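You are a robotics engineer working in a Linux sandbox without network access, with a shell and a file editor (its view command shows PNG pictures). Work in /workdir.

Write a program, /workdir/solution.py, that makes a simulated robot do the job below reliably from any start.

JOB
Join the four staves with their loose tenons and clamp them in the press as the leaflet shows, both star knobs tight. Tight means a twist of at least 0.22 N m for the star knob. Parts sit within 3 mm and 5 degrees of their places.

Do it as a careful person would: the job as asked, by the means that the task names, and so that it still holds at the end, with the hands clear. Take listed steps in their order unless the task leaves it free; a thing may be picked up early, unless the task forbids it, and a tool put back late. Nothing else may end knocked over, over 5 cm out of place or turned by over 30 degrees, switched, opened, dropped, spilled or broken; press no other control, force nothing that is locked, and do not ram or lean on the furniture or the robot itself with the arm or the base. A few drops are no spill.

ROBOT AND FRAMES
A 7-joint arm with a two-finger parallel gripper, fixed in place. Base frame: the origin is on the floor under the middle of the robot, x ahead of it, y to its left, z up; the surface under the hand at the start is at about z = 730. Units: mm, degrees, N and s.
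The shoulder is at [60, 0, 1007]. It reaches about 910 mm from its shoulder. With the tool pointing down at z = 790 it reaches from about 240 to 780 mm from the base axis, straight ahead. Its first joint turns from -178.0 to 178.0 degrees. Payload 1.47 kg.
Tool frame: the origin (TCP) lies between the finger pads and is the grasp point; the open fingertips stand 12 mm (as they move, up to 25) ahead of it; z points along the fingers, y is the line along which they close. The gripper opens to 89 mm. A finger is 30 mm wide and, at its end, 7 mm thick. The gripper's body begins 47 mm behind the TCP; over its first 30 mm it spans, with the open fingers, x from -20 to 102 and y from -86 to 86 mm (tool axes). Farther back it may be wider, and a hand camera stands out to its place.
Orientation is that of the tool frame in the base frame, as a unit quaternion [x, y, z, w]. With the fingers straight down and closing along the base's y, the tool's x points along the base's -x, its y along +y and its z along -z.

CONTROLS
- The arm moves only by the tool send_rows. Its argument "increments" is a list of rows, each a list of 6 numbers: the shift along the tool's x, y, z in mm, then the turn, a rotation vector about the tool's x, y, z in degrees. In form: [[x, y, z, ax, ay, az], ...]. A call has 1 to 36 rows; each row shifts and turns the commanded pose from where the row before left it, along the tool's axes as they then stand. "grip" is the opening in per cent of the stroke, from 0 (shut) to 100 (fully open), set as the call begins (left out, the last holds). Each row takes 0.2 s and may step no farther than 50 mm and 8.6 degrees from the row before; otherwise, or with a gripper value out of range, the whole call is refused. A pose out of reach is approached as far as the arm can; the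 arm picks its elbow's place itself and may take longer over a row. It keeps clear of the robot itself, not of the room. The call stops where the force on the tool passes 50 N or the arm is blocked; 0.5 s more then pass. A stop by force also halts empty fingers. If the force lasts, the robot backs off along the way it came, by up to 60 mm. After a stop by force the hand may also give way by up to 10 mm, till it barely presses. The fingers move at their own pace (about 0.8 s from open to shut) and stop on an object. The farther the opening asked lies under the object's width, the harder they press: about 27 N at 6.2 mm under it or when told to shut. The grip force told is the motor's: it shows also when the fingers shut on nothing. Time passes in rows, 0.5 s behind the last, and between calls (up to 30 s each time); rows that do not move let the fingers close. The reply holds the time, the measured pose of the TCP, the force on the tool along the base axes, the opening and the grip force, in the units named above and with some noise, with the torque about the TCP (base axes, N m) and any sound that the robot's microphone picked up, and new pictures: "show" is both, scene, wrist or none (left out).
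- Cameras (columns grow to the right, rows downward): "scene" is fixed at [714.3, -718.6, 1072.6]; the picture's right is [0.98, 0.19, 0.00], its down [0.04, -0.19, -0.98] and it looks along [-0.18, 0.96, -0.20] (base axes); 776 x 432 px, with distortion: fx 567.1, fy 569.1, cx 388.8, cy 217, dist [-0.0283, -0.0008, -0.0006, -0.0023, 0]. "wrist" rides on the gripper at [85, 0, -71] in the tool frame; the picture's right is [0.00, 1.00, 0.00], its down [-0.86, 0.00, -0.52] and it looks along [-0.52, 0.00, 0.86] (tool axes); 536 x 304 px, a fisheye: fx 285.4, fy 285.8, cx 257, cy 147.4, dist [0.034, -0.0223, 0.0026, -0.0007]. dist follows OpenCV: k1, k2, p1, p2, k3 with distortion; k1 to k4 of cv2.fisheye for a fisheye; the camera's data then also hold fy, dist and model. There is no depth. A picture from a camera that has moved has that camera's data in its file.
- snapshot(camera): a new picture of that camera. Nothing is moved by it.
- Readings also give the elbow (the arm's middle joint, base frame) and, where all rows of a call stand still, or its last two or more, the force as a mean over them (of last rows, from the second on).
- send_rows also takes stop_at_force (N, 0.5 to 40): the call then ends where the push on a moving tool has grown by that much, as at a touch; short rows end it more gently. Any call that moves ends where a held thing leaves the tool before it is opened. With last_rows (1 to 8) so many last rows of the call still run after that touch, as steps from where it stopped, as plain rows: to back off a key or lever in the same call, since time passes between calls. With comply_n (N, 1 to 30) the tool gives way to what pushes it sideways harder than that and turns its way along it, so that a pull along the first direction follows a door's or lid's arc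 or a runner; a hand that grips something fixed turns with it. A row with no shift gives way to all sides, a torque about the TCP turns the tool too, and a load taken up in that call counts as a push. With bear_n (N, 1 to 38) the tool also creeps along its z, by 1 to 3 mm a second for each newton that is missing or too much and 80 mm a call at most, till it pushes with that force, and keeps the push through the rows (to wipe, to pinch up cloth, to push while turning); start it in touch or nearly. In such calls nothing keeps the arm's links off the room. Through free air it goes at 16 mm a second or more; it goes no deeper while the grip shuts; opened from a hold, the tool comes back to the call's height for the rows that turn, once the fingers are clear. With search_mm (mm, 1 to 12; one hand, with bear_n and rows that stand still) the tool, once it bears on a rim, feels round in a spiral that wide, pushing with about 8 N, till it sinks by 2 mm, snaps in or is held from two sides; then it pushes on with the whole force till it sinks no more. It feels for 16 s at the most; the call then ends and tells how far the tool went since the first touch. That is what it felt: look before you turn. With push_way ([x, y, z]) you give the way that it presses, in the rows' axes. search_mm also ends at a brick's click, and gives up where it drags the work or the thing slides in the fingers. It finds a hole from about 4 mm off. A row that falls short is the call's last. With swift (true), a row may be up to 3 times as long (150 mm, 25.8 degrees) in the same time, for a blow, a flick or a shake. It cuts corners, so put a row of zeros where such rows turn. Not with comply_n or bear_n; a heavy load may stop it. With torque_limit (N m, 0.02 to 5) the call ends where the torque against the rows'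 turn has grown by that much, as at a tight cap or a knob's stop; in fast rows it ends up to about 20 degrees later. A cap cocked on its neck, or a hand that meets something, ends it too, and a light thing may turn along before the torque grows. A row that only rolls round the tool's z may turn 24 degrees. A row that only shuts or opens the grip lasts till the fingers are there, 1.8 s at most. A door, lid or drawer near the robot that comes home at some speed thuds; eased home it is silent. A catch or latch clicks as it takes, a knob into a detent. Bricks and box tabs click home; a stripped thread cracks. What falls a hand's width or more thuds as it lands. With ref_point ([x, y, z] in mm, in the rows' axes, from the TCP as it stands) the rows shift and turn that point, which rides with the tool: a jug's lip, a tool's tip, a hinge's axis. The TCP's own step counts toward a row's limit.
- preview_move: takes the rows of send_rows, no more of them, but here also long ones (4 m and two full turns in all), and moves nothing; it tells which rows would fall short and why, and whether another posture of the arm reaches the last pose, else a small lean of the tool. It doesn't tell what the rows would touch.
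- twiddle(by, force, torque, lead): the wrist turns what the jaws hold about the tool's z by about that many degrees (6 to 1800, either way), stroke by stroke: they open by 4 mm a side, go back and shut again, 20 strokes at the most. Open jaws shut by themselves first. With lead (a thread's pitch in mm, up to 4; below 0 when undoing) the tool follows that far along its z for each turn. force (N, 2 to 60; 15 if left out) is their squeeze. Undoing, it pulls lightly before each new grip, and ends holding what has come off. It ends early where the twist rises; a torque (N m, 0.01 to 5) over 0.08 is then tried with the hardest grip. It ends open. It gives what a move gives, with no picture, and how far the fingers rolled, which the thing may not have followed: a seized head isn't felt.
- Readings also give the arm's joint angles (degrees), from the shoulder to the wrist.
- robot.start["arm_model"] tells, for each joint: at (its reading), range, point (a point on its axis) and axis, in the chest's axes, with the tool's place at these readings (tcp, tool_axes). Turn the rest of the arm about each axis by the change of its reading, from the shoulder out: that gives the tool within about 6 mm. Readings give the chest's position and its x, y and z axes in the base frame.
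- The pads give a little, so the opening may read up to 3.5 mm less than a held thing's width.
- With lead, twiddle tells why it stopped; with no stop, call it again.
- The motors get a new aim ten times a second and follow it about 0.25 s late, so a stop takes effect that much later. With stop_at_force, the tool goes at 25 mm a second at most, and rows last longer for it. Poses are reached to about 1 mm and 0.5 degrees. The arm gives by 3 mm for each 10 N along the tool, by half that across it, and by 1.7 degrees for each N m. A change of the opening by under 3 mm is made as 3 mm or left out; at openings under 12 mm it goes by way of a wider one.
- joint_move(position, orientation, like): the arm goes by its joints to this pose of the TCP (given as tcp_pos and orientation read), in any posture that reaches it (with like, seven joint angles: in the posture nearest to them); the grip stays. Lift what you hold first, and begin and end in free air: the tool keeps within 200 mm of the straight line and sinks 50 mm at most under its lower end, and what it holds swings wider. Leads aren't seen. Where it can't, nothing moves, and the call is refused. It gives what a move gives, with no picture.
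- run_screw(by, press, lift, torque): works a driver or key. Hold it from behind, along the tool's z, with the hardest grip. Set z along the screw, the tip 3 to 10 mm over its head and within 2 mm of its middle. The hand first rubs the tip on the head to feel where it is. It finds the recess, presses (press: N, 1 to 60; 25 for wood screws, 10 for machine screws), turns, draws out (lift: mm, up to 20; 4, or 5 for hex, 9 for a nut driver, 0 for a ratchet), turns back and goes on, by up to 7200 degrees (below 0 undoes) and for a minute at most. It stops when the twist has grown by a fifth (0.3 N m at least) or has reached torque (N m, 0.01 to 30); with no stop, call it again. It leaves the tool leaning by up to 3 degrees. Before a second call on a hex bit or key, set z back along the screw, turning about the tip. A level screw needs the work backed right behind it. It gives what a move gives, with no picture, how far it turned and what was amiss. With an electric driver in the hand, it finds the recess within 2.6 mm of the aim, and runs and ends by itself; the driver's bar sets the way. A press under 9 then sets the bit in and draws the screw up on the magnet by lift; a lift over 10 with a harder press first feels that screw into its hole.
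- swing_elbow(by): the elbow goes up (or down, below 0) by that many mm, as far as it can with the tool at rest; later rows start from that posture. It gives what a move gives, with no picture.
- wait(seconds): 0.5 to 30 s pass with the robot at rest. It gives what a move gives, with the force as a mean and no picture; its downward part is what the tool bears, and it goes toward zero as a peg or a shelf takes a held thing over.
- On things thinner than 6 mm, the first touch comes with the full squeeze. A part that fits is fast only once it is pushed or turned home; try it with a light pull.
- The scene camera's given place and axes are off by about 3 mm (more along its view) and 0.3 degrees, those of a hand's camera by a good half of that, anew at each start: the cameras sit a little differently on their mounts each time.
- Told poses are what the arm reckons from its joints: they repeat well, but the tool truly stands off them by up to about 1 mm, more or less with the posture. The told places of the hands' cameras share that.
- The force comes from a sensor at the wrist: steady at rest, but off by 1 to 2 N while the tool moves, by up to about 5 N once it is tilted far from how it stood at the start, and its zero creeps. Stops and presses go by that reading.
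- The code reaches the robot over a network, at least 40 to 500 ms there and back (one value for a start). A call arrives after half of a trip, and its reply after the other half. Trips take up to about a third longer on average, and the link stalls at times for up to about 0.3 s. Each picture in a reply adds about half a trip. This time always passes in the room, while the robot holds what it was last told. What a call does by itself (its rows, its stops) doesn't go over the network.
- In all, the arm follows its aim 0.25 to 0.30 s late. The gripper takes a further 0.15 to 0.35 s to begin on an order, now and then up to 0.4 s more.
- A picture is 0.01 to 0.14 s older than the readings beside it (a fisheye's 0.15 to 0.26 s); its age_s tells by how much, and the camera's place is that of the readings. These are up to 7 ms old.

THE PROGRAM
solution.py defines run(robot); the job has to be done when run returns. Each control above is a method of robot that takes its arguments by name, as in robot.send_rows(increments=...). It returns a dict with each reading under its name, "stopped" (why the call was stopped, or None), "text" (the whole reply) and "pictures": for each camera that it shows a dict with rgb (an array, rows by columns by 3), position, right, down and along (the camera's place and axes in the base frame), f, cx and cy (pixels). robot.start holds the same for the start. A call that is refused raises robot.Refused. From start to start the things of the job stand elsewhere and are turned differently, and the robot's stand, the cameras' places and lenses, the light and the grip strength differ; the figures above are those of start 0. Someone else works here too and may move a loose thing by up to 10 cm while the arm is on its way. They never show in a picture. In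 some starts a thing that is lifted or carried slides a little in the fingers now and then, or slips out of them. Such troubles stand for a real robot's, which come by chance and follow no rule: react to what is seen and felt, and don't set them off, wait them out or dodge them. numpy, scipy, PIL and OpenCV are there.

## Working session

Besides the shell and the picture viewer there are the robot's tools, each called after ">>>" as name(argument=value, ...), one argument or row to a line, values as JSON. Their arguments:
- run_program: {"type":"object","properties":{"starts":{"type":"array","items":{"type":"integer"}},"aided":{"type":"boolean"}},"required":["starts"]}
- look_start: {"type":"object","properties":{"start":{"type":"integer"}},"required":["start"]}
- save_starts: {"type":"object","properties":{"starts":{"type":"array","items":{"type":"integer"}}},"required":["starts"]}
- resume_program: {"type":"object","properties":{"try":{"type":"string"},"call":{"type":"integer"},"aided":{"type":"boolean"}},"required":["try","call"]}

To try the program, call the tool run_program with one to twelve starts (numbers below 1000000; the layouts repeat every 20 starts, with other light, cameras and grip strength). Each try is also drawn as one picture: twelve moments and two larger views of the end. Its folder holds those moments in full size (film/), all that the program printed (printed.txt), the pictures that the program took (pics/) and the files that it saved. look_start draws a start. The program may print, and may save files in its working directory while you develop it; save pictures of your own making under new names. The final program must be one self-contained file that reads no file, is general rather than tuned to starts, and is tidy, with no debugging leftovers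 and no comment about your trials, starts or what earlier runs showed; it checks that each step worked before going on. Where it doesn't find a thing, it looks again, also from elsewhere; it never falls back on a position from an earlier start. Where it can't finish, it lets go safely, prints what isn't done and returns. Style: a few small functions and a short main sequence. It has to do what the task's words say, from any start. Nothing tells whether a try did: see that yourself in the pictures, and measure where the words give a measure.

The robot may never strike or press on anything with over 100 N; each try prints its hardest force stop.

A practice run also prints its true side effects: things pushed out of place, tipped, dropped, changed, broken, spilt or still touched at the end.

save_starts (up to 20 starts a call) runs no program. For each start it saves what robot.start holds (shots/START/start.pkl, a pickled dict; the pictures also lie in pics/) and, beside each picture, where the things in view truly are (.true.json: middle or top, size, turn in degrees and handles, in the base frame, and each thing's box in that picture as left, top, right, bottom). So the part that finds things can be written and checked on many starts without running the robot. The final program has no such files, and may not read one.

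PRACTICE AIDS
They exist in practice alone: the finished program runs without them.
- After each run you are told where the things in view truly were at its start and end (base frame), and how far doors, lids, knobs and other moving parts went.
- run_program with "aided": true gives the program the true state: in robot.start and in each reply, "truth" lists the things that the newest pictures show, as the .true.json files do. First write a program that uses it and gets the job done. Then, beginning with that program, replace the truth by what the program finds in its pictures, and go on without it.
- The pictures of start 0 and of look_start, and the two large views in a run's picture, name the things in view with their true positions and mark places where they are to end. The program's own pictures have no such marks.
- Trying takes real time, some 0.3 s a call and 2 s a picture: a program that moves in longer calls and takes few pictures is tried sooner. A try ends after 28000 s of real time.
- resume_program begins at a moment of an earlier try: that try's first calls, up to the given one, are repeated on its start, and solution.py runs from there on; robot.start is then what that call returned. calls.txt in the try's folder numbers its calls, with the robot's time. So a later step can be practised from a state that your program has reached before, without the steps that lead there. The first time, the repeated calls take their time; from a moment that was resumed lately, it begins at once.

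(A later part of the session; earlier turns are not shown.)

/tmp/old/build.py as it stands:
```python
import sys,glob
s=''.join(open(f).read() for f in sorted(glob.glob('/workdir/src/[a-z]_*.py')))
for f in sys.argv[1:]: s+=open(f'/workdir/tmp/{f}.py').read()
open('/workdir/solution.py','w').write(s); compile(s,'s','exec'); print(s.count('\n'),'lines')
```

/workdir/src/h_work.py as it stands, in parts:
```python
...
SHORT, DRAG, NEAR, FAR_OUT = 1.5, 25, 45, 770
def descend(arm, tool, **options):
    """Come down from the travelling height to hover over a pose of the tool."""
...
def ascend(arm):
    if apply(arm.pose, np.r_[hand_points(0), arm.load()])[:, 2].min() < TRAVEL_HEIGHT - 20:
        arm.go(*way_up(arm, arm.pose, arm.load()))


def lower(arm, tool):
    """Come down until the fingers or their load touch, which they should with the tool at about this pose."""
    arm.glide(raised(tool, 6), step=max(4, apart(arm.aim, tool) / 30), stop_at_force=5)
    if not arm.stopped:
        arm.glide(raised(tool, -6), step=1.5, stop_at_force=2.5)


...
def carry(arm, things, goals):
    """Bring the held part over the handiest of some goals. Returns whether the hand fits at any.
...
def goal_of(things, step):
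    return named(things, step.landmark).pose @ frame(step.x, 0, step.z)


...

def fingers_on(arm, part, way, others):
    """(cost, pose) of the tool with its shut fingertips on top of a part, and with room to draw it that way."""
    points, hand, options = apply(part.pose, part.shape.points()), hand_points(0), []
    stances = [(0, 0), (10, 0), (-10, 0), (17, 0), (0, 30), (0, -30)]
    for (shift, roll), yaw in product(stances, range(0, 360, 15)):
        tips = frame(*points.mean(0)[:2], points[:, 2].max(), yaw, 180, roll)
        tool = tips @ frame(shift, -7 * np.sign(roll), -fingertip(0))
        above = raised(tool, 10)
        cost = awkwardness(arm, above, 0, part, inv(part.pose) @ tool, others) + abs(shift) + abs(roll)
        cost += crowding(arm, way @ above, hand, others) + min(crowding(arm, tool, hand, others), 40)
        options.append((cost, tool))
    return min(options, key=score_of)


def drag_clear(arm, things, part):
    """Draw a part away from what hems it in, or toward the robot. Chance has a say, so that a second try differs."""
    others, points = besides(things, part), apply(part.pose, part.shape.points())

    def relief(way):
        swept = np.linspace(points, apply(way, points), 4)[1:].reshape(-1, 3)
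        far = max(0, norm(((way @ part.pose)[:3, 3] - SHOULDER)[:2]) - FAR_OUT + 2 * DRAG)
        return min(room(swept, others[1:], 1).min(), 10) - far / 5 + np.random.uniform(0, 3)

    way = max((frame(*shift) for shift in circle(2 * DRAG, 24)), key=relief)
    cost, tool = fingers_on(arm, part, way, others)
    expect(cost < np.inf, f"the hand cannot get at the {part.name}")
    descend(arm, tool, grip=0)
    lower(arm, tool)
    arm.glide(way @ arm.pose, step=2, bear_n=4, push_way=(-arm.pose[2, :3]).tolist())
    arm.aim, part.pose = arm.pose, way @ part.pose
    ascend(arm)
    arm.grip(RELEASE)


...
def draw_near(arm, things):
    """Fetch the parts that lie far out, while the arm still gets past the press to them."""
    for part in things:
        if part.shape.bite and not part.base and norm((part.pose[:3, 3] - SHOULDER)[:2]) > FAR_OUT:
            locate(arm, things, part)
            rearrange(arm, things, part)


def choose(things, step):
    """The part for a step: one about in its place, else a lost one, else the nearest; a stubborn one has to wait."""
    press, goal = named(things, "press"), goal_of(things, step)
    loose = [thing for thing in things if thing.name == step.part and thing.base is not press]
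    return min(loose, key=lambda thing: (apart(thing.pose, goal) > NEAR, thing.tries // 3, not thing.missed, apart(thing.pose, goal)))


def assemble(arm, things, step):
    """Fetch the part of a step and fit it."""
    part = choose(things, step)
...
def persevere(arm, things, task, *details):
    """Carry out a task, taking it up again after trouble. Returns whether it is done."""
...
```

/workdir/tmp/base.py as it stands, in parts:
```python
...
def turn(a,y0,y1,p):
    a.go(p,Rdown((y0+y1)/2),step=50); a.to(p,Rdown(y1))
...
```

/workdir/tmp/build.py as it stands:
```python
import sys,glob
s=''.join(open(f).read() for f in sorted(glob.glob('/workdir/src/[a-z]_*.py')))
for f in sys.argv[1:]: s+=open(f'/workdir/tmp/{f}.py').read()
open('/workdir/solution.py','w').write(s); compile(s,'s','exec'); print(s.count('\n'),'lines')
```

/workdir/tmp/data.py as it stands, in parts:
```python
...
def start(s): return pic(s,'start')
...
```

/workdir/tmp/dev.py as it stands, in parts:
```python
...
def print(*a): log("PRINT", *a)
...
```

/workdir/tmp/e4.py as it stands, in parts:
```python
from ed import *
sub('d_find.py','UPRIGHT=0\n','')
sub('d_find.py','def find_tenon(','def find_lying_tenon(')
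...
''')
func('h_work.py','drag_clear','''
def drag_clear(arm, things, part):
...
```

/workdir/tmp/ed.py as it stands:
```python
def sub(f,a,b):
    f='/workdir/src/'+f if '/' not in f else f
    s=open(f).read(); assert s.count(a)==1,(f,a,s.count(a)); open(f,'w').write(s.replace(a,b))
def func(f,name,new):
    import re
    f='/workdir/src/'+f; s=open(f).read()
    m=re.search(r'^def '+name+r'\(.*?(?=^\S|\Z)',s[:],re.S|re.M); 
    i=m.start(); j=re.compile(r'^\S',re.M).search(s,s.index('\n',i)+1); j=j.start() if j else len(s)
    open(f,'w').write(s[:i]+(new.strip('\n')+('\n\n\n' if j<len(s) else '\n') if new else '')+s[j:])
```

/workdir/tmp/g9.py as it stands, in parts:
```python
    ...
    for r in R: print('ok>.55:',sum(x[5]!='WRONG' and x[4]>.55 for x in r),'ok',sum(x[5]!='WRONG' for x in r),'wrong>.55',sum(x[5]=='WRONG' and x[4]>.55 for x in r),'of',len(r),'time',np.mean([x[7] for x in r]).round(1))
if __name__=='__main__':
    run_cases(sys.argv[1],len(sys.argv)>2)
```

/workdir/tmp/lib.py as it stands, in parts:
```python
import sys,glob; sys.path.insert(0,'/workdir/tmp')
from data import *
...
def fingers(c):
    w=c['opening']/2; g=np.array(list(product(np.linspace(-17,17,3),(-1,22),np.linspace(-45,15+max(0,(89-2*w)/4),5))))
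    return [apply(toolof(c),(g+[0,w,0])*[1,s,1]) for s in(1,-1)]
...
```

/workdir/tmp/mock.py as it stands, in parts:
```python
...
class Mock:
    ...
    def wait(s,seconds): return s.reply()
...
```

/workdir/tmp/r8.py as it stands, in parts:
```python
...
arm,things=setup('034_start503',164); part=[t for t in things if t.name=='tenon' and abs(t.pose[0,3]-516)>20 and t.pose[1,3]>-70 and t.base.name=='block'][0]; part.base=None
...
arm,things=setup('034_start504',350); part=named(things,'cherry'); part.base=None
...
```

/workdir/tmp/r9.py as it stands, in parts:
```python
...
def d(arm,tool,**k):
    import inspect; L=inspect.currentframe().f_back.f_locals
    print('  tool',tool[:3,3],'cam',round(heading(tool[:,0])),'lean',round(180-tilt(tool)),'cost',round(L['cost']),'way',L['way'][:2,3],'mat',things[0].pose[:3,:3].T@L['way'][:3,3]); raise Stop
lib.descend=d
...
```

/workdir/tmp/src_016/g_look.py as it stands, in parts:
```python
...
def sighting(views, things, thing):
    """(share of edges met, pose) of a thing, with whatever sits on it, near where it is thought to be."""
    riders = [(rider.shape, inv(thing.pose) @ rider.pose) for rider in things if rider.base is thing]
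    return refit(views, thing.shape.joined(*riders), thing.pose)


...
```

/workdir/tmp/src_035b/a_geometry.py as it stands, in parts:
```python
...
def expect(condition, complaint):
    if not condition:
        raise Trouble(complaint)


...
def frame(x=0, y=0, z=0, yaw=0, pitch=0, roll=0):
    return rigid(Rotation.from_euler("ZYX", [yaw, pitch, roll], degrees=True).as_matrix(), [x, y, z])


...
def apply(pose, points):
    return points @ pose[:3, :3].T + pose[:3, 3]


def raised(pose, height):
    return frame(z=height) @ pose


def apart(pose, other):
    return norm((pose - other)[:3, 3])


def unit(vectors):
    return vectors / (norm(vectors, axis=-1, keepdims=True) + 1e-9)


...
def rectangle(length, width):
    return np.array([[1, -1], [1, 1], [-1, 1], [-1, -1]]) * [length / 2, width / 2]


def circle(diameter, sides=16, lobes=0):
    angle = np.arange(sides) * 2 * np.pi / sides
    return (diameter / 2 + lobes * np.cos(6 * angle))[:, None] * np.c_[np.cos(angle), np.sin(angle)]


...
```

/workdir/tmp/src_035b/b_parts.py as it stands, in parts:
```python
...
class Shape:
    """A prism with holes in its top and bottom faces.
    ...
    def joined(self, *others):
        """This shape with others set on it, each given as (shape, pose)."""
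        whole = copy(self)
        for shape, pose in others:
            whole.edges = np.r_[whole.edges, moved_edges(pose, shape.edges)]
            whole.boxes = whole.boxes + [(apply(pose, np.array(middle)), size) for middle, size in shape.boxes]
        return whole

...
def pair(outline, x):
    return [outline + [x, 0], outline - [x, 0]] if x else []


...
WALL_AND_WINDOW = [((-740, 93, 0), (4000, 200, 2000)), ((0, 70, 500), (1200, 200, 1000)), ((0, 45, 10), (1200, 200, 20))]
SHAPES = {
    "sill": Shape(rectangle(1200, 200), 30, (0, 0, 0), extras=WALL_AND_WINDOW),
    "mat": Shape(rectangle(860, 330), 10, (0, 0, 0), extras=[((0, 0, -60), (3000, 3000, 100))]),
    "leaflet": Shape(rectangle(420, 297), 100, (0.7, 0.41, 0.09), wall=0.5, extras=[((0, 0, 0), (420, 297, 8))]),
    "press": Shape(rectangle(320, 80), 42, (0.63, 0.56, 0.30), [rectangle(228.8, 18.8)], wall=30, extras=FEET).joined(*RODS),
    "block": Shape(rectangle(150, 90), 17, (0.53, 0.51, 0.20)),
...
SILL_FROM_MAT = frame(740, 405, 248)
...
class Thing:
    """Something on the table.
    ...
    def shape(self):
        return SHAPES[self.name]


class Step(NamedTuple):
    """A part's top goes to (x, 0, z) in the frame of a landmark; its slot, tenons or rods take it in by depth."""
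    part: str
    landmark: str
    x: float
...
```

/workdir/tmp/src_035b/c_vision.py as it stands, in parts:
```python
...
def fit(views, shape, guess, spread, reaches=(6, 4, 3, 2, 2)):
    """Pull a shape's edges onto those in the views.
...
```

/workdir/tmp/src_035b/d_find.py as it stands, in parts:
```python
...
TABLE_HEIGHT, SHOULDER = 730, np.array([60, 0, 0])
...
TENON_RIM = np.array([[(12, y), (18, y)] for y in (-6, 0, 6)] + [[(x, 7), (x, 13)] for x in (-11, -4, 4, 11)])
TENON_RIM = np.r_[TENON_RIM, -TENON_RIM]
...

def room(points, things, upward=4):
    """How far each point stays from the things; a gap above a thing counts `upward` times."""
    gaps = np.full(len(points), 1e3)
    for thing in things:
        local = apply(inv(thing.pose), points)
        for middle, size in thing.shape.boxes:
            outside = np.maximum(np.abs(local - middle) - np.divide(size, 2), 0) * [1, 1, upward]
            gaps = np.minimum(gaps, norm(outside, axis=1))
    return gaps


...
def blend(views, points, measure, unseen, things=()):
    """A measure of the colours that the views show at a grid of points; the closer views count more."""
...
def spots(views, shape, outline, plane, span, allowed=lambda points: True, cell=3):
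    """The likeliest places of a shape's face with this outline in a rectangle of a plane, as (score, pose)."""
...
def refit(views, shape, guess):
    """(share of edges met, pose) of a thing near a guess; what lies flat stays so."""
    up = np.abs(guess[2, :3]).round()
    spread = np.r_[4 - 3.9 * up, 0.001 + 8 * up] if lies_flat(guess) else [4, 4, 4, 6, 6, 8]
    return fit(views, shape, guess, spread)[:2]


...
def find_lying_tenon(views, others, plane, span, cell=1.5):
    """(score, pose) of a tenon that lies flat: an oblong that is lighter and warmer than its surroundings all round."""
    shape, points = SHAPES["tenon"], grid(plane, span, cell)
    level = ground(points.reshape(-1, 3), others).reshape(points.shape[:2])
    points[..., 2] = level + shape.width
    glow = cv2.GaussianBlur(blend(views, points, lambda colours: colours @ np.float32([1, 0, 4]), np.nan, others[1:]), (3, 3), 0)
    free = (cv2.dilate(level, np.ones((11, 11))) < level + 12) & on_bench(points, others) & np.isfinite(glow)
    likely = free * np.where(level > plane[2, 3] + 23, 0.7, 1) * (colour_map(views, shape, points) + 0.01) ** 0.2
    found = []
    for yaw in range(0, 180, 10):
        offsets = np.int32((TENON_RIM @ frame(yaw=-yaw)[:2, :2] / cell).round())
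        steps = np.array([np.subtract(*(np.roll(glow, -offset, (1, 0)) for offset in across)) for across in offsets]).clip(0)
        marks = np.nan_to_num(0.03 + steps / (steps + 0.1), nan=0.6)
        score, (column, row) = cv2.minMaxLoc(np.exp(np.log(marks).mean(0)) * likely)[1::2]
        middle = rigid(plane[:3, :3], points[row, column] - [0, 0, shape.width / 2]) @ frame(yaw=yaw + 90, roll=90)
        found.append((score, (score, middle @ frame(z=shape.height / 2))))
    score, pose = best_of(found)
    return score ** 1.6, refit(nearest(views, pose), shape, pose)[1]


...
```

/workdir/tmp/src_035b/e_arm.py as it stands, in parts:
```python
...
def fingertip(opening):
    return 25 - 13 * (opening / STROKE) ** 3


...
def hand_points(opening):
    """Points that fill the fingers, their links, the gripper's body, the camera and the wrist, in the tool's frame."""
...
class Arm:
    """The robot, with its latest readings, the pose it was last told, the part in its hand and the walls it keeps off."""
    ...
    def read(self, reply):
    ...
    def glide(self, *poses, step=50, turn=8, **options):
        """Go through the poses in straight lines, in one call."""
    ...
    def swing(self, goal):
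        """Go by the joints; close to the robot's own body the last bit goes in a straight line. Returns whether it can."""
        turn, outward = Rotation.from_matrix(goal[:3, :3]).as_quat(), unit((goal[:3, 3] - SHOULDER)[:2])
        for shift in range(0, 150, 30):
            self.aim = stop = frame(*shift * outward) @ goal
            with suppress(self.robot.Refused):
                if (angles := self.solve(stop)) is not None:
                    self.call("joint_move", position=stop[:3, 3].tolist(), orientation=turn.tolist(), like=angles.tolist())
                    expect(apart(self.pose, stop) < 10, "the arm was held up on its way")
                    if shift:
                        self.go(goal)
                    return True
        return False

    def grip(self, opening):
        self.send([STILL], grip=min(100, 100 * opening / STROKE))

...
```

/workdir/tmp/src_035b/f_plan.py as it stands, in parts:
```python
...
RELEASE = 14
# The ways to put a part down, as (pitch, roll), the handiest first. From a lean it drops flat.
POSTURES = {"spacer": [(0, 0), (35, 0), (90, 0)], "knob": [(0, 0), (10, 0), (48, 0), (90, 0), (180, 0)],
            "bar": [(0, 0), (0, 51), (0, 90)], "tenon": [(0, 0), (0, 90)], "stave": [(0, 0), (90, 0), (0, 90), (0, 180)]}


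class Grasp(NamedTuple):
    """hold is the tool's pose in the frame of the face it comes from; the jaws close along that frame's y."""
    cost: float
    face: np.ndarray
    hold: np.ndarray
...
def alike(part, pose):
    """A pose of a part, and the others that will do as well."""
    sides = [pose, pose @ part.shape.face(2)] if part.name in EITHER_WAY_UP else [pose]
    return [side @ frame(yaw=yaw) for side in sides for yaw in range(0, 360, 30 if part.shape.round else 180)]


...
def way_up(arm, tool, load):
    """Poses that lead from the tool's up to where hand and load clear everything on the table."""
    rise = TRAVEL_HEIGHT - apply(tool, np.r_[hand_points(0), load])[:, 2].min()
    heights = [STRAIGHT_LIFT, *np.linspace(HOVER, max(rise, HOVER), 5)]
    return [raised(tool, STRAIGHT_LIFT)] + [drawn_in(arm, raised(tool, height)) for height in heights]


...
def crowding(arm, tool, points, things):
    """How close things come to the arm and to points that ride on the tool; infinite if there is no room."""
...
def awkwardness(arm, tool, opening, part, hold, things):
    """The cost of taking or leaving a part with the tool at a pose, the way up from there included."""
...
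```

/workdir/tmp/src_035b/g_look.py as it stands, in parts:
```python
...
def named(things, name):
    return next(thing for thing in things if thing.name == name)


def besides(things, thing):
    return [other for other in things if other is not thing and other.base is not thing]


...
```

```bash
cd /workdir/tmp; cat > /tmp/e1.py <<'EOF'
import sys; sys.path.insert(0,'/workdir/tmp')
from ed import *
func('h_work.py','fingers_on','''def fingers_on(arm, part, others):
    """(cost, pose) for the ways in which the tool can set its shut fingertips on top of a part."""
    points, stances = apply(part.pose, part.shape.points()), [(0, 0), (10, 0), (-10, 0), (17, 0), (0, 30), (0, -30)]
    for (shift, roll), yaw in product(stances, range(0, 360, 15)):
        tips = frame(*points.mean(0)[:2], points[:, 2].max(), yaw, 180, roll)
        tool = tips @ frame(shift, -7 * np.sign(roll), -fingertip(0))
        cost = awkwardness(arm, raised(tool, 10), 0, part, inv(part.pose) @ tool, others) + abs(shift) + abs(roll)
        if cost < np.inf:
            yield cost + min(crowding(arm, tool, hand_points(0), others), 40), tool


def relief(part, way, others):
    """How much room and reach a part gains by a shift. Chance has a say, so that a second try differs."""
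    points = apply(part.pose, part.shape.points())
    swept = np.linspace(points, apply(way, points), 4)[1:].reshape(-1, 3)
    too_far = max(0, radius_of(way @ part.pose) - FAR_OUT + 2 * DRAG)
    return room(swept, others[1:], 1).min() - too_far / 5 + np.random.uniform(0, 2)
''')
func('h_work.py','drag_clear','''def drag_clear(arm, things, part):
    """Draw a part away from what hems it in, under the tips of the shut fingers."""
    others, ways = besides(things, part), [frame(*shift) for shift in circle(2 * DRAG, 24)]
    ways.sort(key=lambda way: -relief(part, way, others))
    stances = sorted(fingers_on(arm, part, others), key=score_of)[:20]
    moves = ((way, tool) for way in ways[:8] for _, tool in stances
             if crowding(arm, way @ raised(tool, 10), hand_points(0), others) < np.inf)
    way, tool = next(moves, (None, None))
    expect(way is not None, f"the hand cannot get at the {part.name}")
    descend(arm, tool, grip=0)
    lower(arm, tool)
    arm.glide(way @ arm.pose, step=2, bear_n=4, push_way=(-arm.pose[2, :3]).tolist())
    arm.aim, part.pose = arm.pose, way @ part.pose
    ascend(arm)
    arm.grip(RELEASE)
''')
sub('h_work.py','norm((part.pose[:3, 3] - SHOULDER)[:2]) > FAR_OUT','radius_of(part.pose) > FAR_OUT')
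sub('d_find.py','def room(points','''def radius_of(pose):
    return norm((pose[:3, 3] - SHOULDER)[:2])


def room(points''')
EOF
python /tmp/e1.py; sed -i "s/,'cost',round(L\['cost'\])//" r8.py r9.py; python r9.py | head -8; python r8.py; cd ..;  awk 'length>120{print FILENAME": "FNR": "$0}' src/*.py
```

```text
035_start509 press [504.91 350.22 781.84] -45.00983333592283
tenon [646. 227. 743.] None 4
  tool [650.55 237.69 771.15] cam 45 lean 30 way [24.15 -6.47] mat [21.65 12.5  -0.  ]
   Stop() 2.0
tenon [658.99 234.5  743.  ] None 4
  tool [650.35 237.57 771.15] cam 45 lean 30 way [24.15 -6.47] mat [21.65 12.5  -0.  ]
   Stop() 1.8
tenon [658.99 249.5  743.  ] None 4
tenon [584.6  54.8 743.4] None 2
  tool [584.87  70.04 771.4 ] cam -135 way [25.  0.] mat [ 0. 25. -0.]
   Stop()
tenon [589.   54.8 743.4] None 3
  tool [589.27  70.04 771.4 ] cam 150 way [25.  0.] mat [ 0. 25. -0.]
   Stop()
tenon [600.   54.8 743.4] (2, 8, np.float64(30.0)) 2
tenon [612.   54.8 743.4] (22, 45, np.float64(20.0)) 4
cherry [462.2 539.  749.6] None 5
  tool [474.95 551.84 783.6 ] cam -165 way [ -0. -25.] mat [ 17.72 -17.63  -0.  ]
   Stop()
cherry [453.69 530.54 749.6 ] None 6
  tool [466.44 543.37 783.6 ] cam -165 way [-17.68  17.68] mat [-25.    -0.07   0.  ]
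   Stop()
cherry [444.48 521.37 749.6 ] (10, 24, np.float64(36.0)) 2
tenon [749.77 163.97 743.  ] (55, 16, np.float64(30.0)) 6
src/b_parts.py: 64:     return Shape(rectangle(228, 18), height, colour, pair(mortise, mortises_above), pair(mortise, mortises_below), bite=22)
src/b_parts.py: 77: WALL_AND_WINDOW = [((-740, 93, 0), (4000, 200, 2000)), ((0, 70, 500), (1200, 200, 1000)), ((0, 45, 10), (1200, 200, 20))]
src/b_parts.py: 82:     "press": Shape(rectangle(320, 80), 42, (0.63, 0.56, 0.30), [rectangle(228.8, 18.8)], wall=30, extras=FEET).joined(*RODS),
src/d_find.py: 118:     """The pose of a shape whose middle has this place and turn, once it has sunk onto a level or onto levels per point."""
src/d_find.py: 166:     glow = cv2.GaussianBlur(blend(views, points, lambda colours: colours @ np.float32([1, 0, 4]), np.nan, others[1:]), (3, 3), 0)
src/d_find.py: 172:         steps = np.array([np.subtract(*(np.roll(glow, -offset, (1, 0)) for offset in across)) for across in offsets]).clip(0)
src/d_find.py: 251:     for _, spot in spots(views, shape, shape.outline, frame(300, 0, TABLE_HEIGHT + shape.height), (1600, 2000), cell=10):
src/d_find.py: 266:     fits = [fit(views, shape, foot @ frame(x, roll=63) @ frame(y=shape.width / 2), [20, 3, 5, 0.3, 0.1, 1], (10, 7, 5, 3, 2))
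src/e_arm.py: 26:     """The robot, with its latest readings, the pose it was last told, the part in its hand and the walls it keeps off."""
src/e_arm.py: 105:         """Go by the joints; close to the robot's own body the last bit goes in a straight line. Returns whether it can."""
src/e_arm.py: 111:                     self.call("joint_move", position=stop[:3, 3].tolist(), orientation=turn.tolist(), like=angles.tolist())
src/f_plan.py: 10:             "bar": [(0, 0), (0, 51), (0, 90)], "tenon": [(0, 0), (0, 90)], "stave": [(0, 0), (90, 0), (0, 90), (0, 180)]}
src/f_plan.py: 34:         faces, leans = [*product((0, 2), (0, 180)), *product((1, 3), (0, 90, 180, 270))], (0, 8, -8, 16, -16, 24, 32, 45, 55, 62)
src/f_plan.py: 46:             cost += 30 * (shape.round and width > shape.width + 2) + 40 * (shift > 50 or thickness < 8 and shift > length / 3)
src/f_plan.py: 47:             found += [Grasp(cost + tight, face, hold, width, width + play, thickness < 8) for tight, play in ((0, 22), (4, 11))]
src/f_plan.py: 127:         cost += max(crowding(arm, pose, loaded if index > 2 else hand, things) for index, pose in enumerate(way_up(arm, tool, load)))
src/f_plan.py: 135:     return np.where((lean < 72) & (np.abs(across) < 0.7), 40 * np.abs(across) + np.maximum(lean - 45, 0), np.inf).round()
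src/f_plan.py: 143:             best = min(best, (slant + awkwardness(arm, goal @ hold, width + RELEASE, part, hold, things), goal), key=score_of)
src/f_plan.py: 148:     """The grasp with which a part is best taken and brought to one of the goals; None if none costs less than the limit."""
src/g_look.py: 29:     shape = thing.shape.joined(*((rider.shape, inv(thing.pose) @ rider.pose) for rider in things if rider.base is thing))
src/g_look.py: 36:     return max((refit(views, shape, pose @ frame(yaw=yaw)) for yaw in ((0, 20, -20) if shape.lobed else (0,))), key=score_of)
src/g_look.py: 122:         high, level, low = end @ frame(30, 0, 268, pitch=210), end @ frame(0, 0, 268, pitch=180), end @ frame(0, 0, 100, pitch=180)
src/g_look.py: 160:         guesses = (press.pose @ frame(x, y, yaw=yaw) for x, y, yaw in product(range(-100, 101, 25), range(-110, 111, 11), (-4, 4)))
src/h_work.py: 167:     expect(carry(arm, things, alike(part, goal_of(things, step))), f"the hand cannot bring the {part.name} to its place")
src/h_work.py: 214:     """Move a part that lies awkwardly, so that it lies handier. If it is hemmed in, move a neighbour, or else drag it."""
src/h_work.py: 216:     loose = [(room(points, [thing], 1).min(), thing) for thing in things if thing.shape.bite and not thing.base and thing is not part]
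src/h_work.py: 240:     return min(loose, key=lambda thing: (apart(thing.pose, goal) > NEAR, thing.tries // 3, not thing.missed, apart(thing.pose, goal)))
```

```bash
cd /workdir/tmp; cp -r ../src src_pre_tidy; cat > /tmp/e2.py <<'EOF'
import sys; sys.path.insert(0,'/workdir/tmp')
from ed import *
sub('b_parts.py','''    return Shape(rectangle(228, 18), height, colour, pair(mortise, mortises_above), pair(mortise, mortises_below), bite=22)
''','''    holes = pair(mortise, mortises_above), pair(mortise, mortises_below)
    return Shape(rectangle(228, 18), height, colour, *holes, bite=22)
''')
sub('b_parts.py','''WALL_AND_WINDOW = [((-740, 93, 0), (4000, 200, 2000)), ((0, 70, 500), (1200, 200, 1000)), ((0, 45, 10), (1200, 200, 20))]
''','''SLOT = rectangle(228.8, 18.8)
WALL = ((-740, 93, 0), (4000, 200, 2000))
WINDOW = [((0, 70, 500), (1200, 200, 1000)), ((0, 45, 10), (1200, 200, 20))]
''')
sub('b_parts.py','extras=WALL_AND_WINDOW','extras=[WALL, *WINDOW]')
sub('b_parts.py','[rectangle(228.8, 18.8)]','[SLOT]')
sub('d_find.py','"""The pose of a shape whose middle has this place and turn, once it has sunk onto a level or onto levels per point."""',
 '"""The pose of a shape whose middle is placed and turned so, once it has sunk onto a level (or one per point)."""')
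sub('d_find.py','''    glow = cv2.GaussianBlur(blend(views, points, lambda colours: colours @ np.float32([1, 0, 4]), np.nan, others[1:]), (3, 3), 0)
''','''    glow = blend(views, points, lambda colours: colours @ np.float32([1, 0, 4]), np.nan, others[1:])
    glow = cv2.GaussianBlur(glow, (3, 3), 0)
''')
sub('d_find.py','''        steps = np.array([np.subtract(*(np.roll(glow, -offset, (1, 0)) for offset in across)) for across in offsets]).clip(0)
''','''        steps = np.clip([np.roll(glow, -inner, (1, 0)) - np.roll(glow, -outer, (1, 0)) for inner, outer in offsets], 0, None)
'''.replace('np.clip([np.roll(glow, -inner, (1, 0)) - np.roll(glow, -outer, (1, 0)) for inner, outer in offsets], 0, None)',
 'np.maximum(0, [np.roll(glow, -inner, (1, 0)) - np.roll(glow, -outer, (1, 0)) for inner, outer in rim])'))
sub('d_find.py','offsets = np.int32((TENON_RIM','rim = np.int32((TENON_RIM')
sub('d_find.py','''    for _, spot in spots(views, shape, shape.outline, frame(300, 0, TABLE_HEIGHT + shape.height), (1600, 2000), cell=10):
''','''    plane = frame(300, 0, TABLE_HEIGHT + shape.height)
    for _, spot in spots(views, shape, shape.outline, plane, (1600, 2000), cell=10):
''')
sub('d_find.py','''    fits = [fit(views, shape, foot @ frame(x, roll=63) @ frame(y=shape.width / 2), [20, 3, 5, 0.3, 0.1, 1], (10, 7, 5, 3, 2))
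            for x in range(-30, 31, 15)]
''','''    guesses = [foot @ frame(x, roll=63) @ frame(y=shape.width / 2) for x in range(-30, 31, 15)]
    fits = [fit(views, shape, guess, [20, 3, 5, 0.3, 0.1, 1], (10, 7, 5, 3, 2)) for guess in guesses]
''')
sub('e_arm.py','"""The robot, with its latest readings, the pose it was last told, the part in its hand and the walls it keeps off."""',
 '''"""The robot and its latest readings.

    aim: the pose it was last told. part, hold: what is in its hand, and the tool's pose in that part's frame.
    mount: the wrist camera's pose in the tool's frame. walls: the things that the whole arm keeps off.
    """''')
sub('e_arm.py','''"""Go by the joints; close to the robot's own body the last bit goes in a straight line. Returns whether it can."""''',
 '''"""Go by the joints; near the robot's own body the last bit is a straight line. Returns whether it can."""''')
sub('e_arm.py','''        turn, outward = Rotation.from_matrix(goal[:3, :3]).as_quat(), unit((goal[:3, 3] - SHOULDER)[:2])
''','''        turn, outward = Rotation.from_matrix(goal[:3, :3]).as_quat().tolist(), unit((goal[:3, 3] - SHOULDER)[:2])
''')
sub('e_arm.py','orientation=turn.tolist()','orientation=turn')
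sub('f_plan.py','''POSTURES = {"spacer": [(0, 0), (35, 0), (90, 0)], "knob": [(0, 0), (10, 0), (48, 0), (90, 0), (180, 0)],
            "bar": [(0, 0), (0, 51), (0, 90)], "tenon": [(0, 0), (0, 90)], "stave": [(0, 0), (90, 0), (0, 90), (0, 180)]}
''','''POSTURES = {
    "spacer": [(0, 0), (35, 0), (90, 0)],
    "knob": [(0, 0), (10, 0), (48, 0), (90, 0), (180, 0)],
    "bar": [(0, 0), (0, 51), (0, 90)],
    "tenon": [(0, 0), (0, 90)],
    "stave": [(0, 0), (90, 0), (0, 90), (0, 180)],
}
''')
func('f_plan.py','grasps','''def approaches(shape):
    """The faces to come from, as (quarter, twist), and the ways to stand on one, as (lean, shift, roll, depth)."""
    if shape.round:
        leans = (0, 10, -10, 20, -20, 30, -30, 45, 55, 65, -65, 80, -80)
        ways = [*product(leans, (0,), (0,), (1, 0.7)), *product(leans[:3], (7, -7), (0,), (1, 0.7)),
                *product(leans[-2:], (0,), (12, -12), (1,))]
        return product((0, 2), range(0, 360, 30)), ways
    leans = (0, 8, -8, 16, -16, 24, 32, 45)
    if shape.long:
        return product(range(4), (0, 180)), list(product(leans, (0, 20, 40, 65, 90), (0, 8, -8), (1,)))
    faces = [*product((0, 2), (0, 180)), *product((1, 3), (0, 90, 180, 270))]
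    return faces, list(product(leans + (55, 62), (0, 5, 9), (0,), (1,)))


@cache
def grasps(shape):
    """The ways to take a part between the fingers, the plainest first."""
    (faces, ways), found = approaches(shape), []
    for quarter, twist in faces:
        face = shape.face(quarter) @ frame(yaw=twist)
        length, width, thickness = np.ptp(apply(inv(face), shape.points()), axis=0).round()
        thin, across_lobes = thickness < 8, shape.round and width > shape.width + 2
        for lean, shift, roll, depth in ways:
            side, beyond = -1 if lean < 0 else 1, max(15 - abs(lean) / 3, 4 - abs(lean) / 9)
            bite = shape.bite * depth + (shape.height - shape.wall) * (quarter == 2)
            corner = frame(side * beyond + shift, 0, -min(bite, thickness - 1), roll=roll)
            hold = corner @ frame(pitch=180 + lean) @ frame(15 * side, 0, -fingertip(width))
            cost = abs(lean) / 4 + 25 * abs(shift) / shape.length + abs(roll) + 20 * (1 - depth)
            cost += 30 * across_lobes + 40 * (shift > 50 or thin and shift > length / 3)
            found += [Grasp(cost + tight, face, hold, width, width + play, thin) for tight, play in ((0, 22), (4, 11))]
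    return sorted(found, key=lambda grasp: grasp.cost)
''')
sub('f_plan.py','''        cost += max(crowding(arm, pose, loaded if index > 2 else hand, things) for index, pose in enumerate(way_up(arm, tool, load)))
''','''        way = enumerate(way_up(arm, tool, load))
        cost += max(crowding(arm, pose, loaded if index > 2 else hand, things) for index, pose in way)
''')
sub('f_plan.py','''    return np.where((lean < 72) & (np.abs(across) < 0.7), 40 * np.abs(across) + np.maximum(lean - 45, 0), np.inf).round()
''','''    cost = 40 * np.abs(across) + np.maximum(lean - 45, 0)
    return np.where((lean < 72) & (np.abs(across) < 0.7), cost.round(), np.inf)
''')
sub('f_plan.py','''            best = min(best, (slant + awkwardness(arm, goal @ hold, width + RELEASE, part, hold, things), goal), key=score_of)
''','''            cost = slant + awkwardness(arm, goal @ hold, width + RELEASE, part, hold, things)
            best = min(best, (cost, goal), key=score_of)
''')
sub('f_plan.py','"""The grasp with which a part is best taken and brought to one of the goals; None if none costs less than the limit."""',
 '"""The grasp with which a part is best taken and brought to one of the goals; None if all cost over the limit."""')
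sub('g_look.py','''    shape = thing.shape.joined(*((rider.shape, inv(thing.pose) @ rider.pose) for rider in things if rider.base is thing))
''','''    riders = [(rider.shape, inv(thing.pose) @ rider.pose) for rider in things if rider.base is thing]
    shape = thing.shape.joined(*riders)
''')
sub('g_look.py','''    return max((refit(views, shape, pose @ frame(yaw=yaw)) for yaw in ((0, 20, -20) if shape.lobed else (0,))), key=score_of)
''','''    yaws = (0, 20, -20) if shape.lobed else (0,)
    return max((refit(views, shape, pose @ frame(yaw=yaw)) for yaw in yaws), key=score_of)
''')
sub('g_look.py','''        high, level, low = end @ frame(30, 0, 268, pitch=210), end @ frame(0, 0, 268, pitch=180), end @ frame(0, 0, 100, pitch=180)
''','''        high, level = end @ frame(30, 0, 268, pitch=210), end @ frame(0, 0, 268, pitch=180)
        low = end @ frame(0, 0, 100, pitch=180)
''')
sub('g_look.py','''        guesses = (press.pose @ frame(x, y, yaw=yaw) for x, y, yaw in product(range(-100, 101, 25), range(-110, 111, 11), (-4, 4)))
''','''        shifts = product(range(-100, 101, 25), range(-110, 111, 11), (-4, 4))
        guesses = (press.pose @ frame(x, y, yaw=yaw) for x, y, yaw in shifts)
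''')
sub('h_work.py','''    expect(carry(arm, things, alike(part, goal_of(things, step))), f"the hand cannot bring the {part.name} to its place")
''','''    expect(carry(arm, things, alike(part, goal_of(things, step))), f"the {part.name} cannot be brought to its place")
''')
sub('h_work.py','"""Move a part that lies awkwardly, so that it lies handier. If it is hemmed in, move a neighbour, or else drag it."""',
 '"""Move a part that lies awkwardly, so that it lies handier. If it is hemmed in, move a neighbour or drag it."""')
sub('h_work.py','''    loose = [(room(points, [thing], 1).min(), thing) for thing in things if thing.shape.bite and not thing.base and thing is not part]
    for thing in [part] + [thing for gap, thing in sorted(loose, key=score_of) if gap < 70]:
''','''    gaps = [(room(points, [thing], 1).min(), thing) for thing in things if thing.loose and thing is not part]
    for thing in [part] + [thing for gap, thing in sorted(gaps, key=score_of) if gap < 70]:
''')
sub('h_work.py','if part.shape.bite and not part.base and radius_of','if part.loose and radius_of')
sub('b_parts.py','''        return SHAPES[self.name]
''','''        return SHAPES[self.name]

    @property
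    def loose(self):
        """Whether it is a part that lies about by itself."""
        return bool(self.shape.bite) and not self.base
''')
func('h_work.py','choose','''def choose(things, step):
    """The part for a step: one about in its place, else a lost one, else the nearest; a stubborn one has to wait."""
    press, goal = named(things, "press"), goal_of(things, step)

    def rank(part):
        return apart(part.pose, goal) > NEAR, part.tries // 3, not part.missed, apart(part.pose, goal)

    return min((thing for thing in things if thing.name == step.part and thing.base is not press), key=rank)
''')
EOF
python /tmp/e2.py; cd ..; awk 'length>120{print FILENAME": "FNR": "$0}' src/*.py; grep -n -B2 -A2 "@cache" src/f_plan.py; cat tmp/ed.py
```

```text
26-
27-
28:@cache
29-def approaches(shape):
30-    """The faces to come from, as (quarter, twist), and the ways to stand on one, as (lean, shift, roll, depth)."""
--
41-
42-
43:@cache
44-def grasps(shape):
45-    """The ways to take a part between the fingers, the plainest first."""
def sub(f,a,b):
    f='/workdir/src/'+f if '/' not in f else f
    s=open(f).read(); assert s.count(a)==1,(f,a,s.count(a)); open(f,'w').write(s.replace(a,b))
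def func(f,name,new):
    import re
    f='/workdir/src/'+f; s=open(f).read()
    m=re.search(r'^def '+name+r'\(.*?(?=^\S|\Z)',s[:],re.S|re.M); 
    i=m.start(); j=re.compile(r'^\S',re.M).search(s,s.index('\n',i)+1); j=j.start() if j else len(s)
    open(f,'w').write(s[:i]+(new.strip('\n')+('\n\n\n' if j<len(s) else '\n') if new else '')+s[j:])
```

```bash
cd /workdir/tmp; python - <<'EOF'
from ed import *
sub('f_plan.py','@cache\ndef approaches','def approaches')
import glob,numpy as np
def load(d):
    g={'__name__':'__main__'}; exec(''.join(open(f).read() for f in sorted(glob.glob(d+'/[a-z]_*.py'))),g); return g
a,b=load('src_pre_tidy'),load('../src')
for n in ('walnut','bar','tenon','spacer','knob'):
    x,y=a['grasps'](a['SHAPES'][n]),b['grasps'](b['SHAPES'][n])
    print(n,len(x),len(y),all(all(np.array_equal(u,v) for u,v in zip(p,q)) for p,q in zip(x,y)))
for n in a['SHAPES']: assert np.array_equal(a['SHAPES'][n].edges,b['SHAPES'][n].edges) and str(a['SHAPES'][n].boxes)==str(b['SHAPES'][n].boxes),n
EOF
cd ..; python tmp/build.py; cd tmp; (time python mock.py 103) 2>&1 | tail -12; cat g9.py | head -40
```

```text
walnut 1920 1920 True
bar 1920 1920 True
tenon 720 720 True
spacer 2016 2016 True
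knob 2016 2016 True
1452 lines
unreachable [ 463.1  -14.7 1068.4]
   maple t0 lean 0 cost 4 w18.0 1.3s
   spacer t0 lean 10 cost 10 w24.0 2.8s
   spacer t0 lean 45 cost 11 w24.0 4.1s
476 calls [np.float64(975.5), np.float64(975.3)]

real	0m25.275s
user	0m25.303s
sys	0m0.128s
import os; os.environ['OMP_NUM_THREADS']='1'; os.environ['OPENBLAS_NUM_THREADS']='1'
from lib import *
import lib,time
cv2.setNumThreads(1)
CASES=pickle.load(open('tenons.pkl','rb'))
def run_cases(label,wide=False,sel=None):
    out=[]
    for i,(run,t,keep,w) in enumerate(CASES):
        if sel and i not in sel: continue
        things=state(run,keep[0]); P=np.array(t['centre'],float)
        vs=[VS(snap(run,n)) for n in (w if wide else keep)]
        others=[x for x in things if x.name!='tenon' or x.base and norm(x.pose[:3,3]-P)>0 and any(NAME.get(u['name'])=='tenon' and norm(x.pose[:3,3]-[0,0,15]-u['centre'])<6 for u in snap(run,keep[0])['truth'])]
        t0=time.time(); s,p=lib.find(vs,'tenon',others,None if wide else frame(*P+[20,-30,0]))
        p=np.eye(4) if p is None else p; d=apply(p,np.array([0,0,-15]))-P
        res='ok' if norm(d)<9 else 'other' if any(r==run and norm(d+P-u['centre'])<9 for r,u,*_ in CASES) else 'WRONG'
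        out.append((i,run[-3:],P,t['tilt'],s,res,(d+P).round(),time.time()-t0,tilt(p)))
    pickle.dump(out,open(f'res_{label}.pkl','wb')); return out
def show(*labels,lim=.62):
    R=[pickle.load(open(f'res_{l}.pkl','rb')) for l in labels]
    for rows in zip(*R):
        if any(r[5]=='WRONG' or r[4]<lim for r in rows): print(*rows[0][:2],rows[0][2].astype(int),'t',rows[0][3],*[f'| {r[4]:.2f} {r[5]} {r[6].astype(int) if r[5]=="WRONG" else ""} t{r[8]:.0f}' for r in rows])
    for r in R: print('ok>.55:',sum(x[5]!='WRONG' and x[4]>.55 for x in r),'ok',sum(x[5]!='WRONG' for x in r),'wrong>.55',sum(x[5]=='WRONG' and x[4]>.55 for x in r),'of',len(r),'time',np.mean([x[7] for x in r]).round(1))
if __name__=='__main__':
    run_cases(sys.argv[1],len(sys.argv)>2)
```

```bash
cd /workdir/tmp; cat > mkres.py <<'EOF'
import pickle,sys,numpy as np
run,n,step=sys.argv[1],int(sys.argv[2]),sys.argv[3]
M,L=pickle.load(open(f'/workdir/runs/{run}/state{n:04d}.pkl','rb')); S=pickle.load(open(f'/workdir/runs/{run}/start.pkl','rb'))
extra={k:S[k] for k in('arm_model','chest axes','chest position')}
open('x7.py','w').write(f'''
_L={[(a,np.round(p,4).tolist(),b) for a,p,b in L]}
_M={M.tolist()}
def _go(robot):
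    robot.start = {{**robot._r.wait(seconds=0.5), **{extra}, "pictures": robot._r.snapshot(camera="wrist")["pictures"]}}
    arm = Arm(robot); arm.mount = np.array(_M)
    things = [Thing(n, np.array(p)) for n, p, b in _L]
    for t, (n, p, b) in zip(things, _L):
        t.base = things[b] if b is not None else None
        t.missed = t.name == "tenon" and b is None
    arm.walls = [Thing("sill", things[0].pose @ SILL_FROM_MAT)]
    done = persevere(arm, things, assemble, {step})
    builtins.print("done", done)
_run0 = _go
''')
print([(a,p[:3,3].round(),b) for a,p,b in L if a=='tenon'])
EOF
python mkres.py 035_start509 221 'BOARD[1]'; cd ..; python tmp/build.py dev x7; sed -n 296,316p runs/035_start509/log.txt | cut -c1-200
```

```text
[('tenon', array([ 652.,  211., 1057.]), None), ('tenon', array([720., 219., 775.]), 3), ('tenon', array([721., 150., 775.]), 3), ('tenon', array([755., 183., 775.]), 3), ('tenon', array([757., 114., 775.]), 3), ('tenon', array([791., 148., 775.]), 3)]
1541 lines
DROP tenon 0.21 1067 @call 218
  219 send3  t431 [649.2, 219.1, 1067.5] e[0.2 0.1 0.6] F[0.1, -0.1, -0.1] M[0.03, 0.0, 0.0] op5.9 J3 -3.9 J7 25.3 
  220 send6 {'grip': 22.35955056179775} t433 [647.5, 219.7, 1097.1] e[-0.8  0.1 -0.4] F[0.3, 0.0, 0.1] M[0.02, 0.03, -0.01] op19.9 J3 -4.0 J7 24.1  heard: thud
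  221 send1 {'grip': 0.0} t435 [647.5, 219.7, 1097.3] e[-0.8  0.1 -0.2] F[0.2, 0.0, 0.1] M[0.02, 0.02, -0.01] op0.0/22 J3 -4.0 J7 24.1  mean force: [0.27, -0.06, 0.05]
drop: the tenon slipped out of the fingers
  222 send1 {'grip': 15.730337078651685} t436 [647.5, 219.7, 1097.3] e[0. 0. 0.] F[0.4, -0.1, 0.0] M[0.02, 0.04, -0.01] op14.0 J3 -4.0 J7 24.1  mean force: [0.27, -0.08, 0.04]
> locate block @call 222
  223 join  t439 [643.3, 179.3, 1053.5] e[ 0.2  0.2 -0.7] F[-0.2, 0.8, -1.8] M[0.01, 0.01, 0.0] op14.0 J3 0.9 J7 -102.1 
  224 wait  t441 [643.1, 179.3, 1054.0] e[-0.   0.2 -0.2] F[-0.1, 0.8, -1.3] M[0.0, 0.01, 0.0] op14.0 J3 0.9 J7 -102.2  mean force: [-0.17, 0.83, -1.32]
  225 snap
  226 join  t442 [666.8, 59.8, 1054.5] e[-0.3  0.4  0.3] F[0.3, 0.5, -1.6] M[0.04, 0.06, 0.02] op14.0 J3 1.4 J7 -102.0 
  227 wait  t443 [667.3, 59.6, 1054.7] e[0.2 0.2 0.5] F[0.0, 0.8, -1.3] M[-0.01, 0.01, -0.01] op14.0 J3 1.3 J7 -102.0  mean force: [0.03, 0.85, -1.25]
  228 snap
refit: block met 0.78 [739.4 166.6 756.8] y-44.9 t0.0 moved [0.8 0.9 0.  0.1] T[739.0, 166.0, 749.0] y-45.0 t0 d(local)[ 0.1 -0.8  0.7] (0.0s)
easiest_grasp: None (1.6s)
> rearrange tenon @call 228
easiest_grasp: None (2.3s)
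easiest_grasp: None (0.5s)
> drag_clear tenon @call 228
PRINT the hand cannot get at the tenon
> locate block @call 228
```

>>> resume_program(
  try="035_start509",
  call=221,
  aided=true,
)

```text
start 509: the program ran to its end; ended at 602 s after 82 calls; force stops 0; side effects: none; picture: runs/036_start509/film.png
truly, at the start (base frame, mm): walnut stave middle [438.0, 576.0, 761.0], turned -43.0 degrees; loose tenon middle [687.0, 185.0, 760.0], turned -45.0 degrees; loose tenon middle [722.0, 149.0, 760.0], turned -45.0 degrees; maple stave middle [173.0, 449.0, 757.0], turned -45.0 degrees; loose tenon middle [757.0, 114.0, 760.0], turned -45.0 degrees; loose tenon middle [721.0, 218.0, 760.0], turned -45.0 degrees; cherry stave middle [325.0, 561.0, 758.0], turned 164.0 degrees; loose tenon middle [756.0, 183.0, 760.0], turned -45.0 degrees; loose tenon middle [791.0, 148.0, 760.0], turned -45.0 degrees; beech stave middle [205.0, 361.0, 759.0], turned 138.0 degrees; clamp bar middle [396.0, 240.0, 751.0], turned -45.0 degrees; nylon spacer middle [653.0, 73.0, 745.0], turned -42.0 degrees; nylon spacer middle [659.0, -31.0, 745.0], turned -104.0 degrees; star knob middle [311.0, 249.0, 752.0], turned 126.0 degrees; star knob middle [750.0, 33.0, 752.0], turned 39.0 degrees
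truly, at the end (base frame, mm): walnut stave middle [505.0, 350.0, 791.0], turned -45.0 degrees; loose tenon middle [456.0, 399.0, 812.0], turned -45.0 degrees; loose tenon middle [722.0, 149.0, 760.0], turned -45.0 degrees; maple stave middle [173.0, 449.0, 757.0], turned -45.0 degrees; loose tenon middle [757.0, 114.0, 760.0], turned -45.0 degrees; loose tenon middle [721.0, 218.0, 760.0], turned -45.0 degrees; cherry stave middle [325.0, 561.0, 758.0], turned 164.0 degrees; loose tenon middle [756.0, 183.0, 760.0], turned -45.0 degrees; loose tenon middle [791.0, 148.0, 760.0], turned -45.0 degrees; beech stave middle [205.0, 361.0, 759.0], turned 138.0 degrees; clamp bar middle [396.0, 240.0, 751.0], turned -45.0 degrees; nylon spacer middle [653.0, 73.0, 745.0], turned -42.0 degrees; nylon spacer middle [659.0, -31.0, 745.0], turned -104.0 degrees; star knob middle [311.0, 249.0, 752.0], turned 126.0 degrees; star knob middle [750.0, 33.0, 752.0], turned 39.0 degrees; panel press middle [506.0, 350.0, 854.0], turned -45.0 degrees
done True
```

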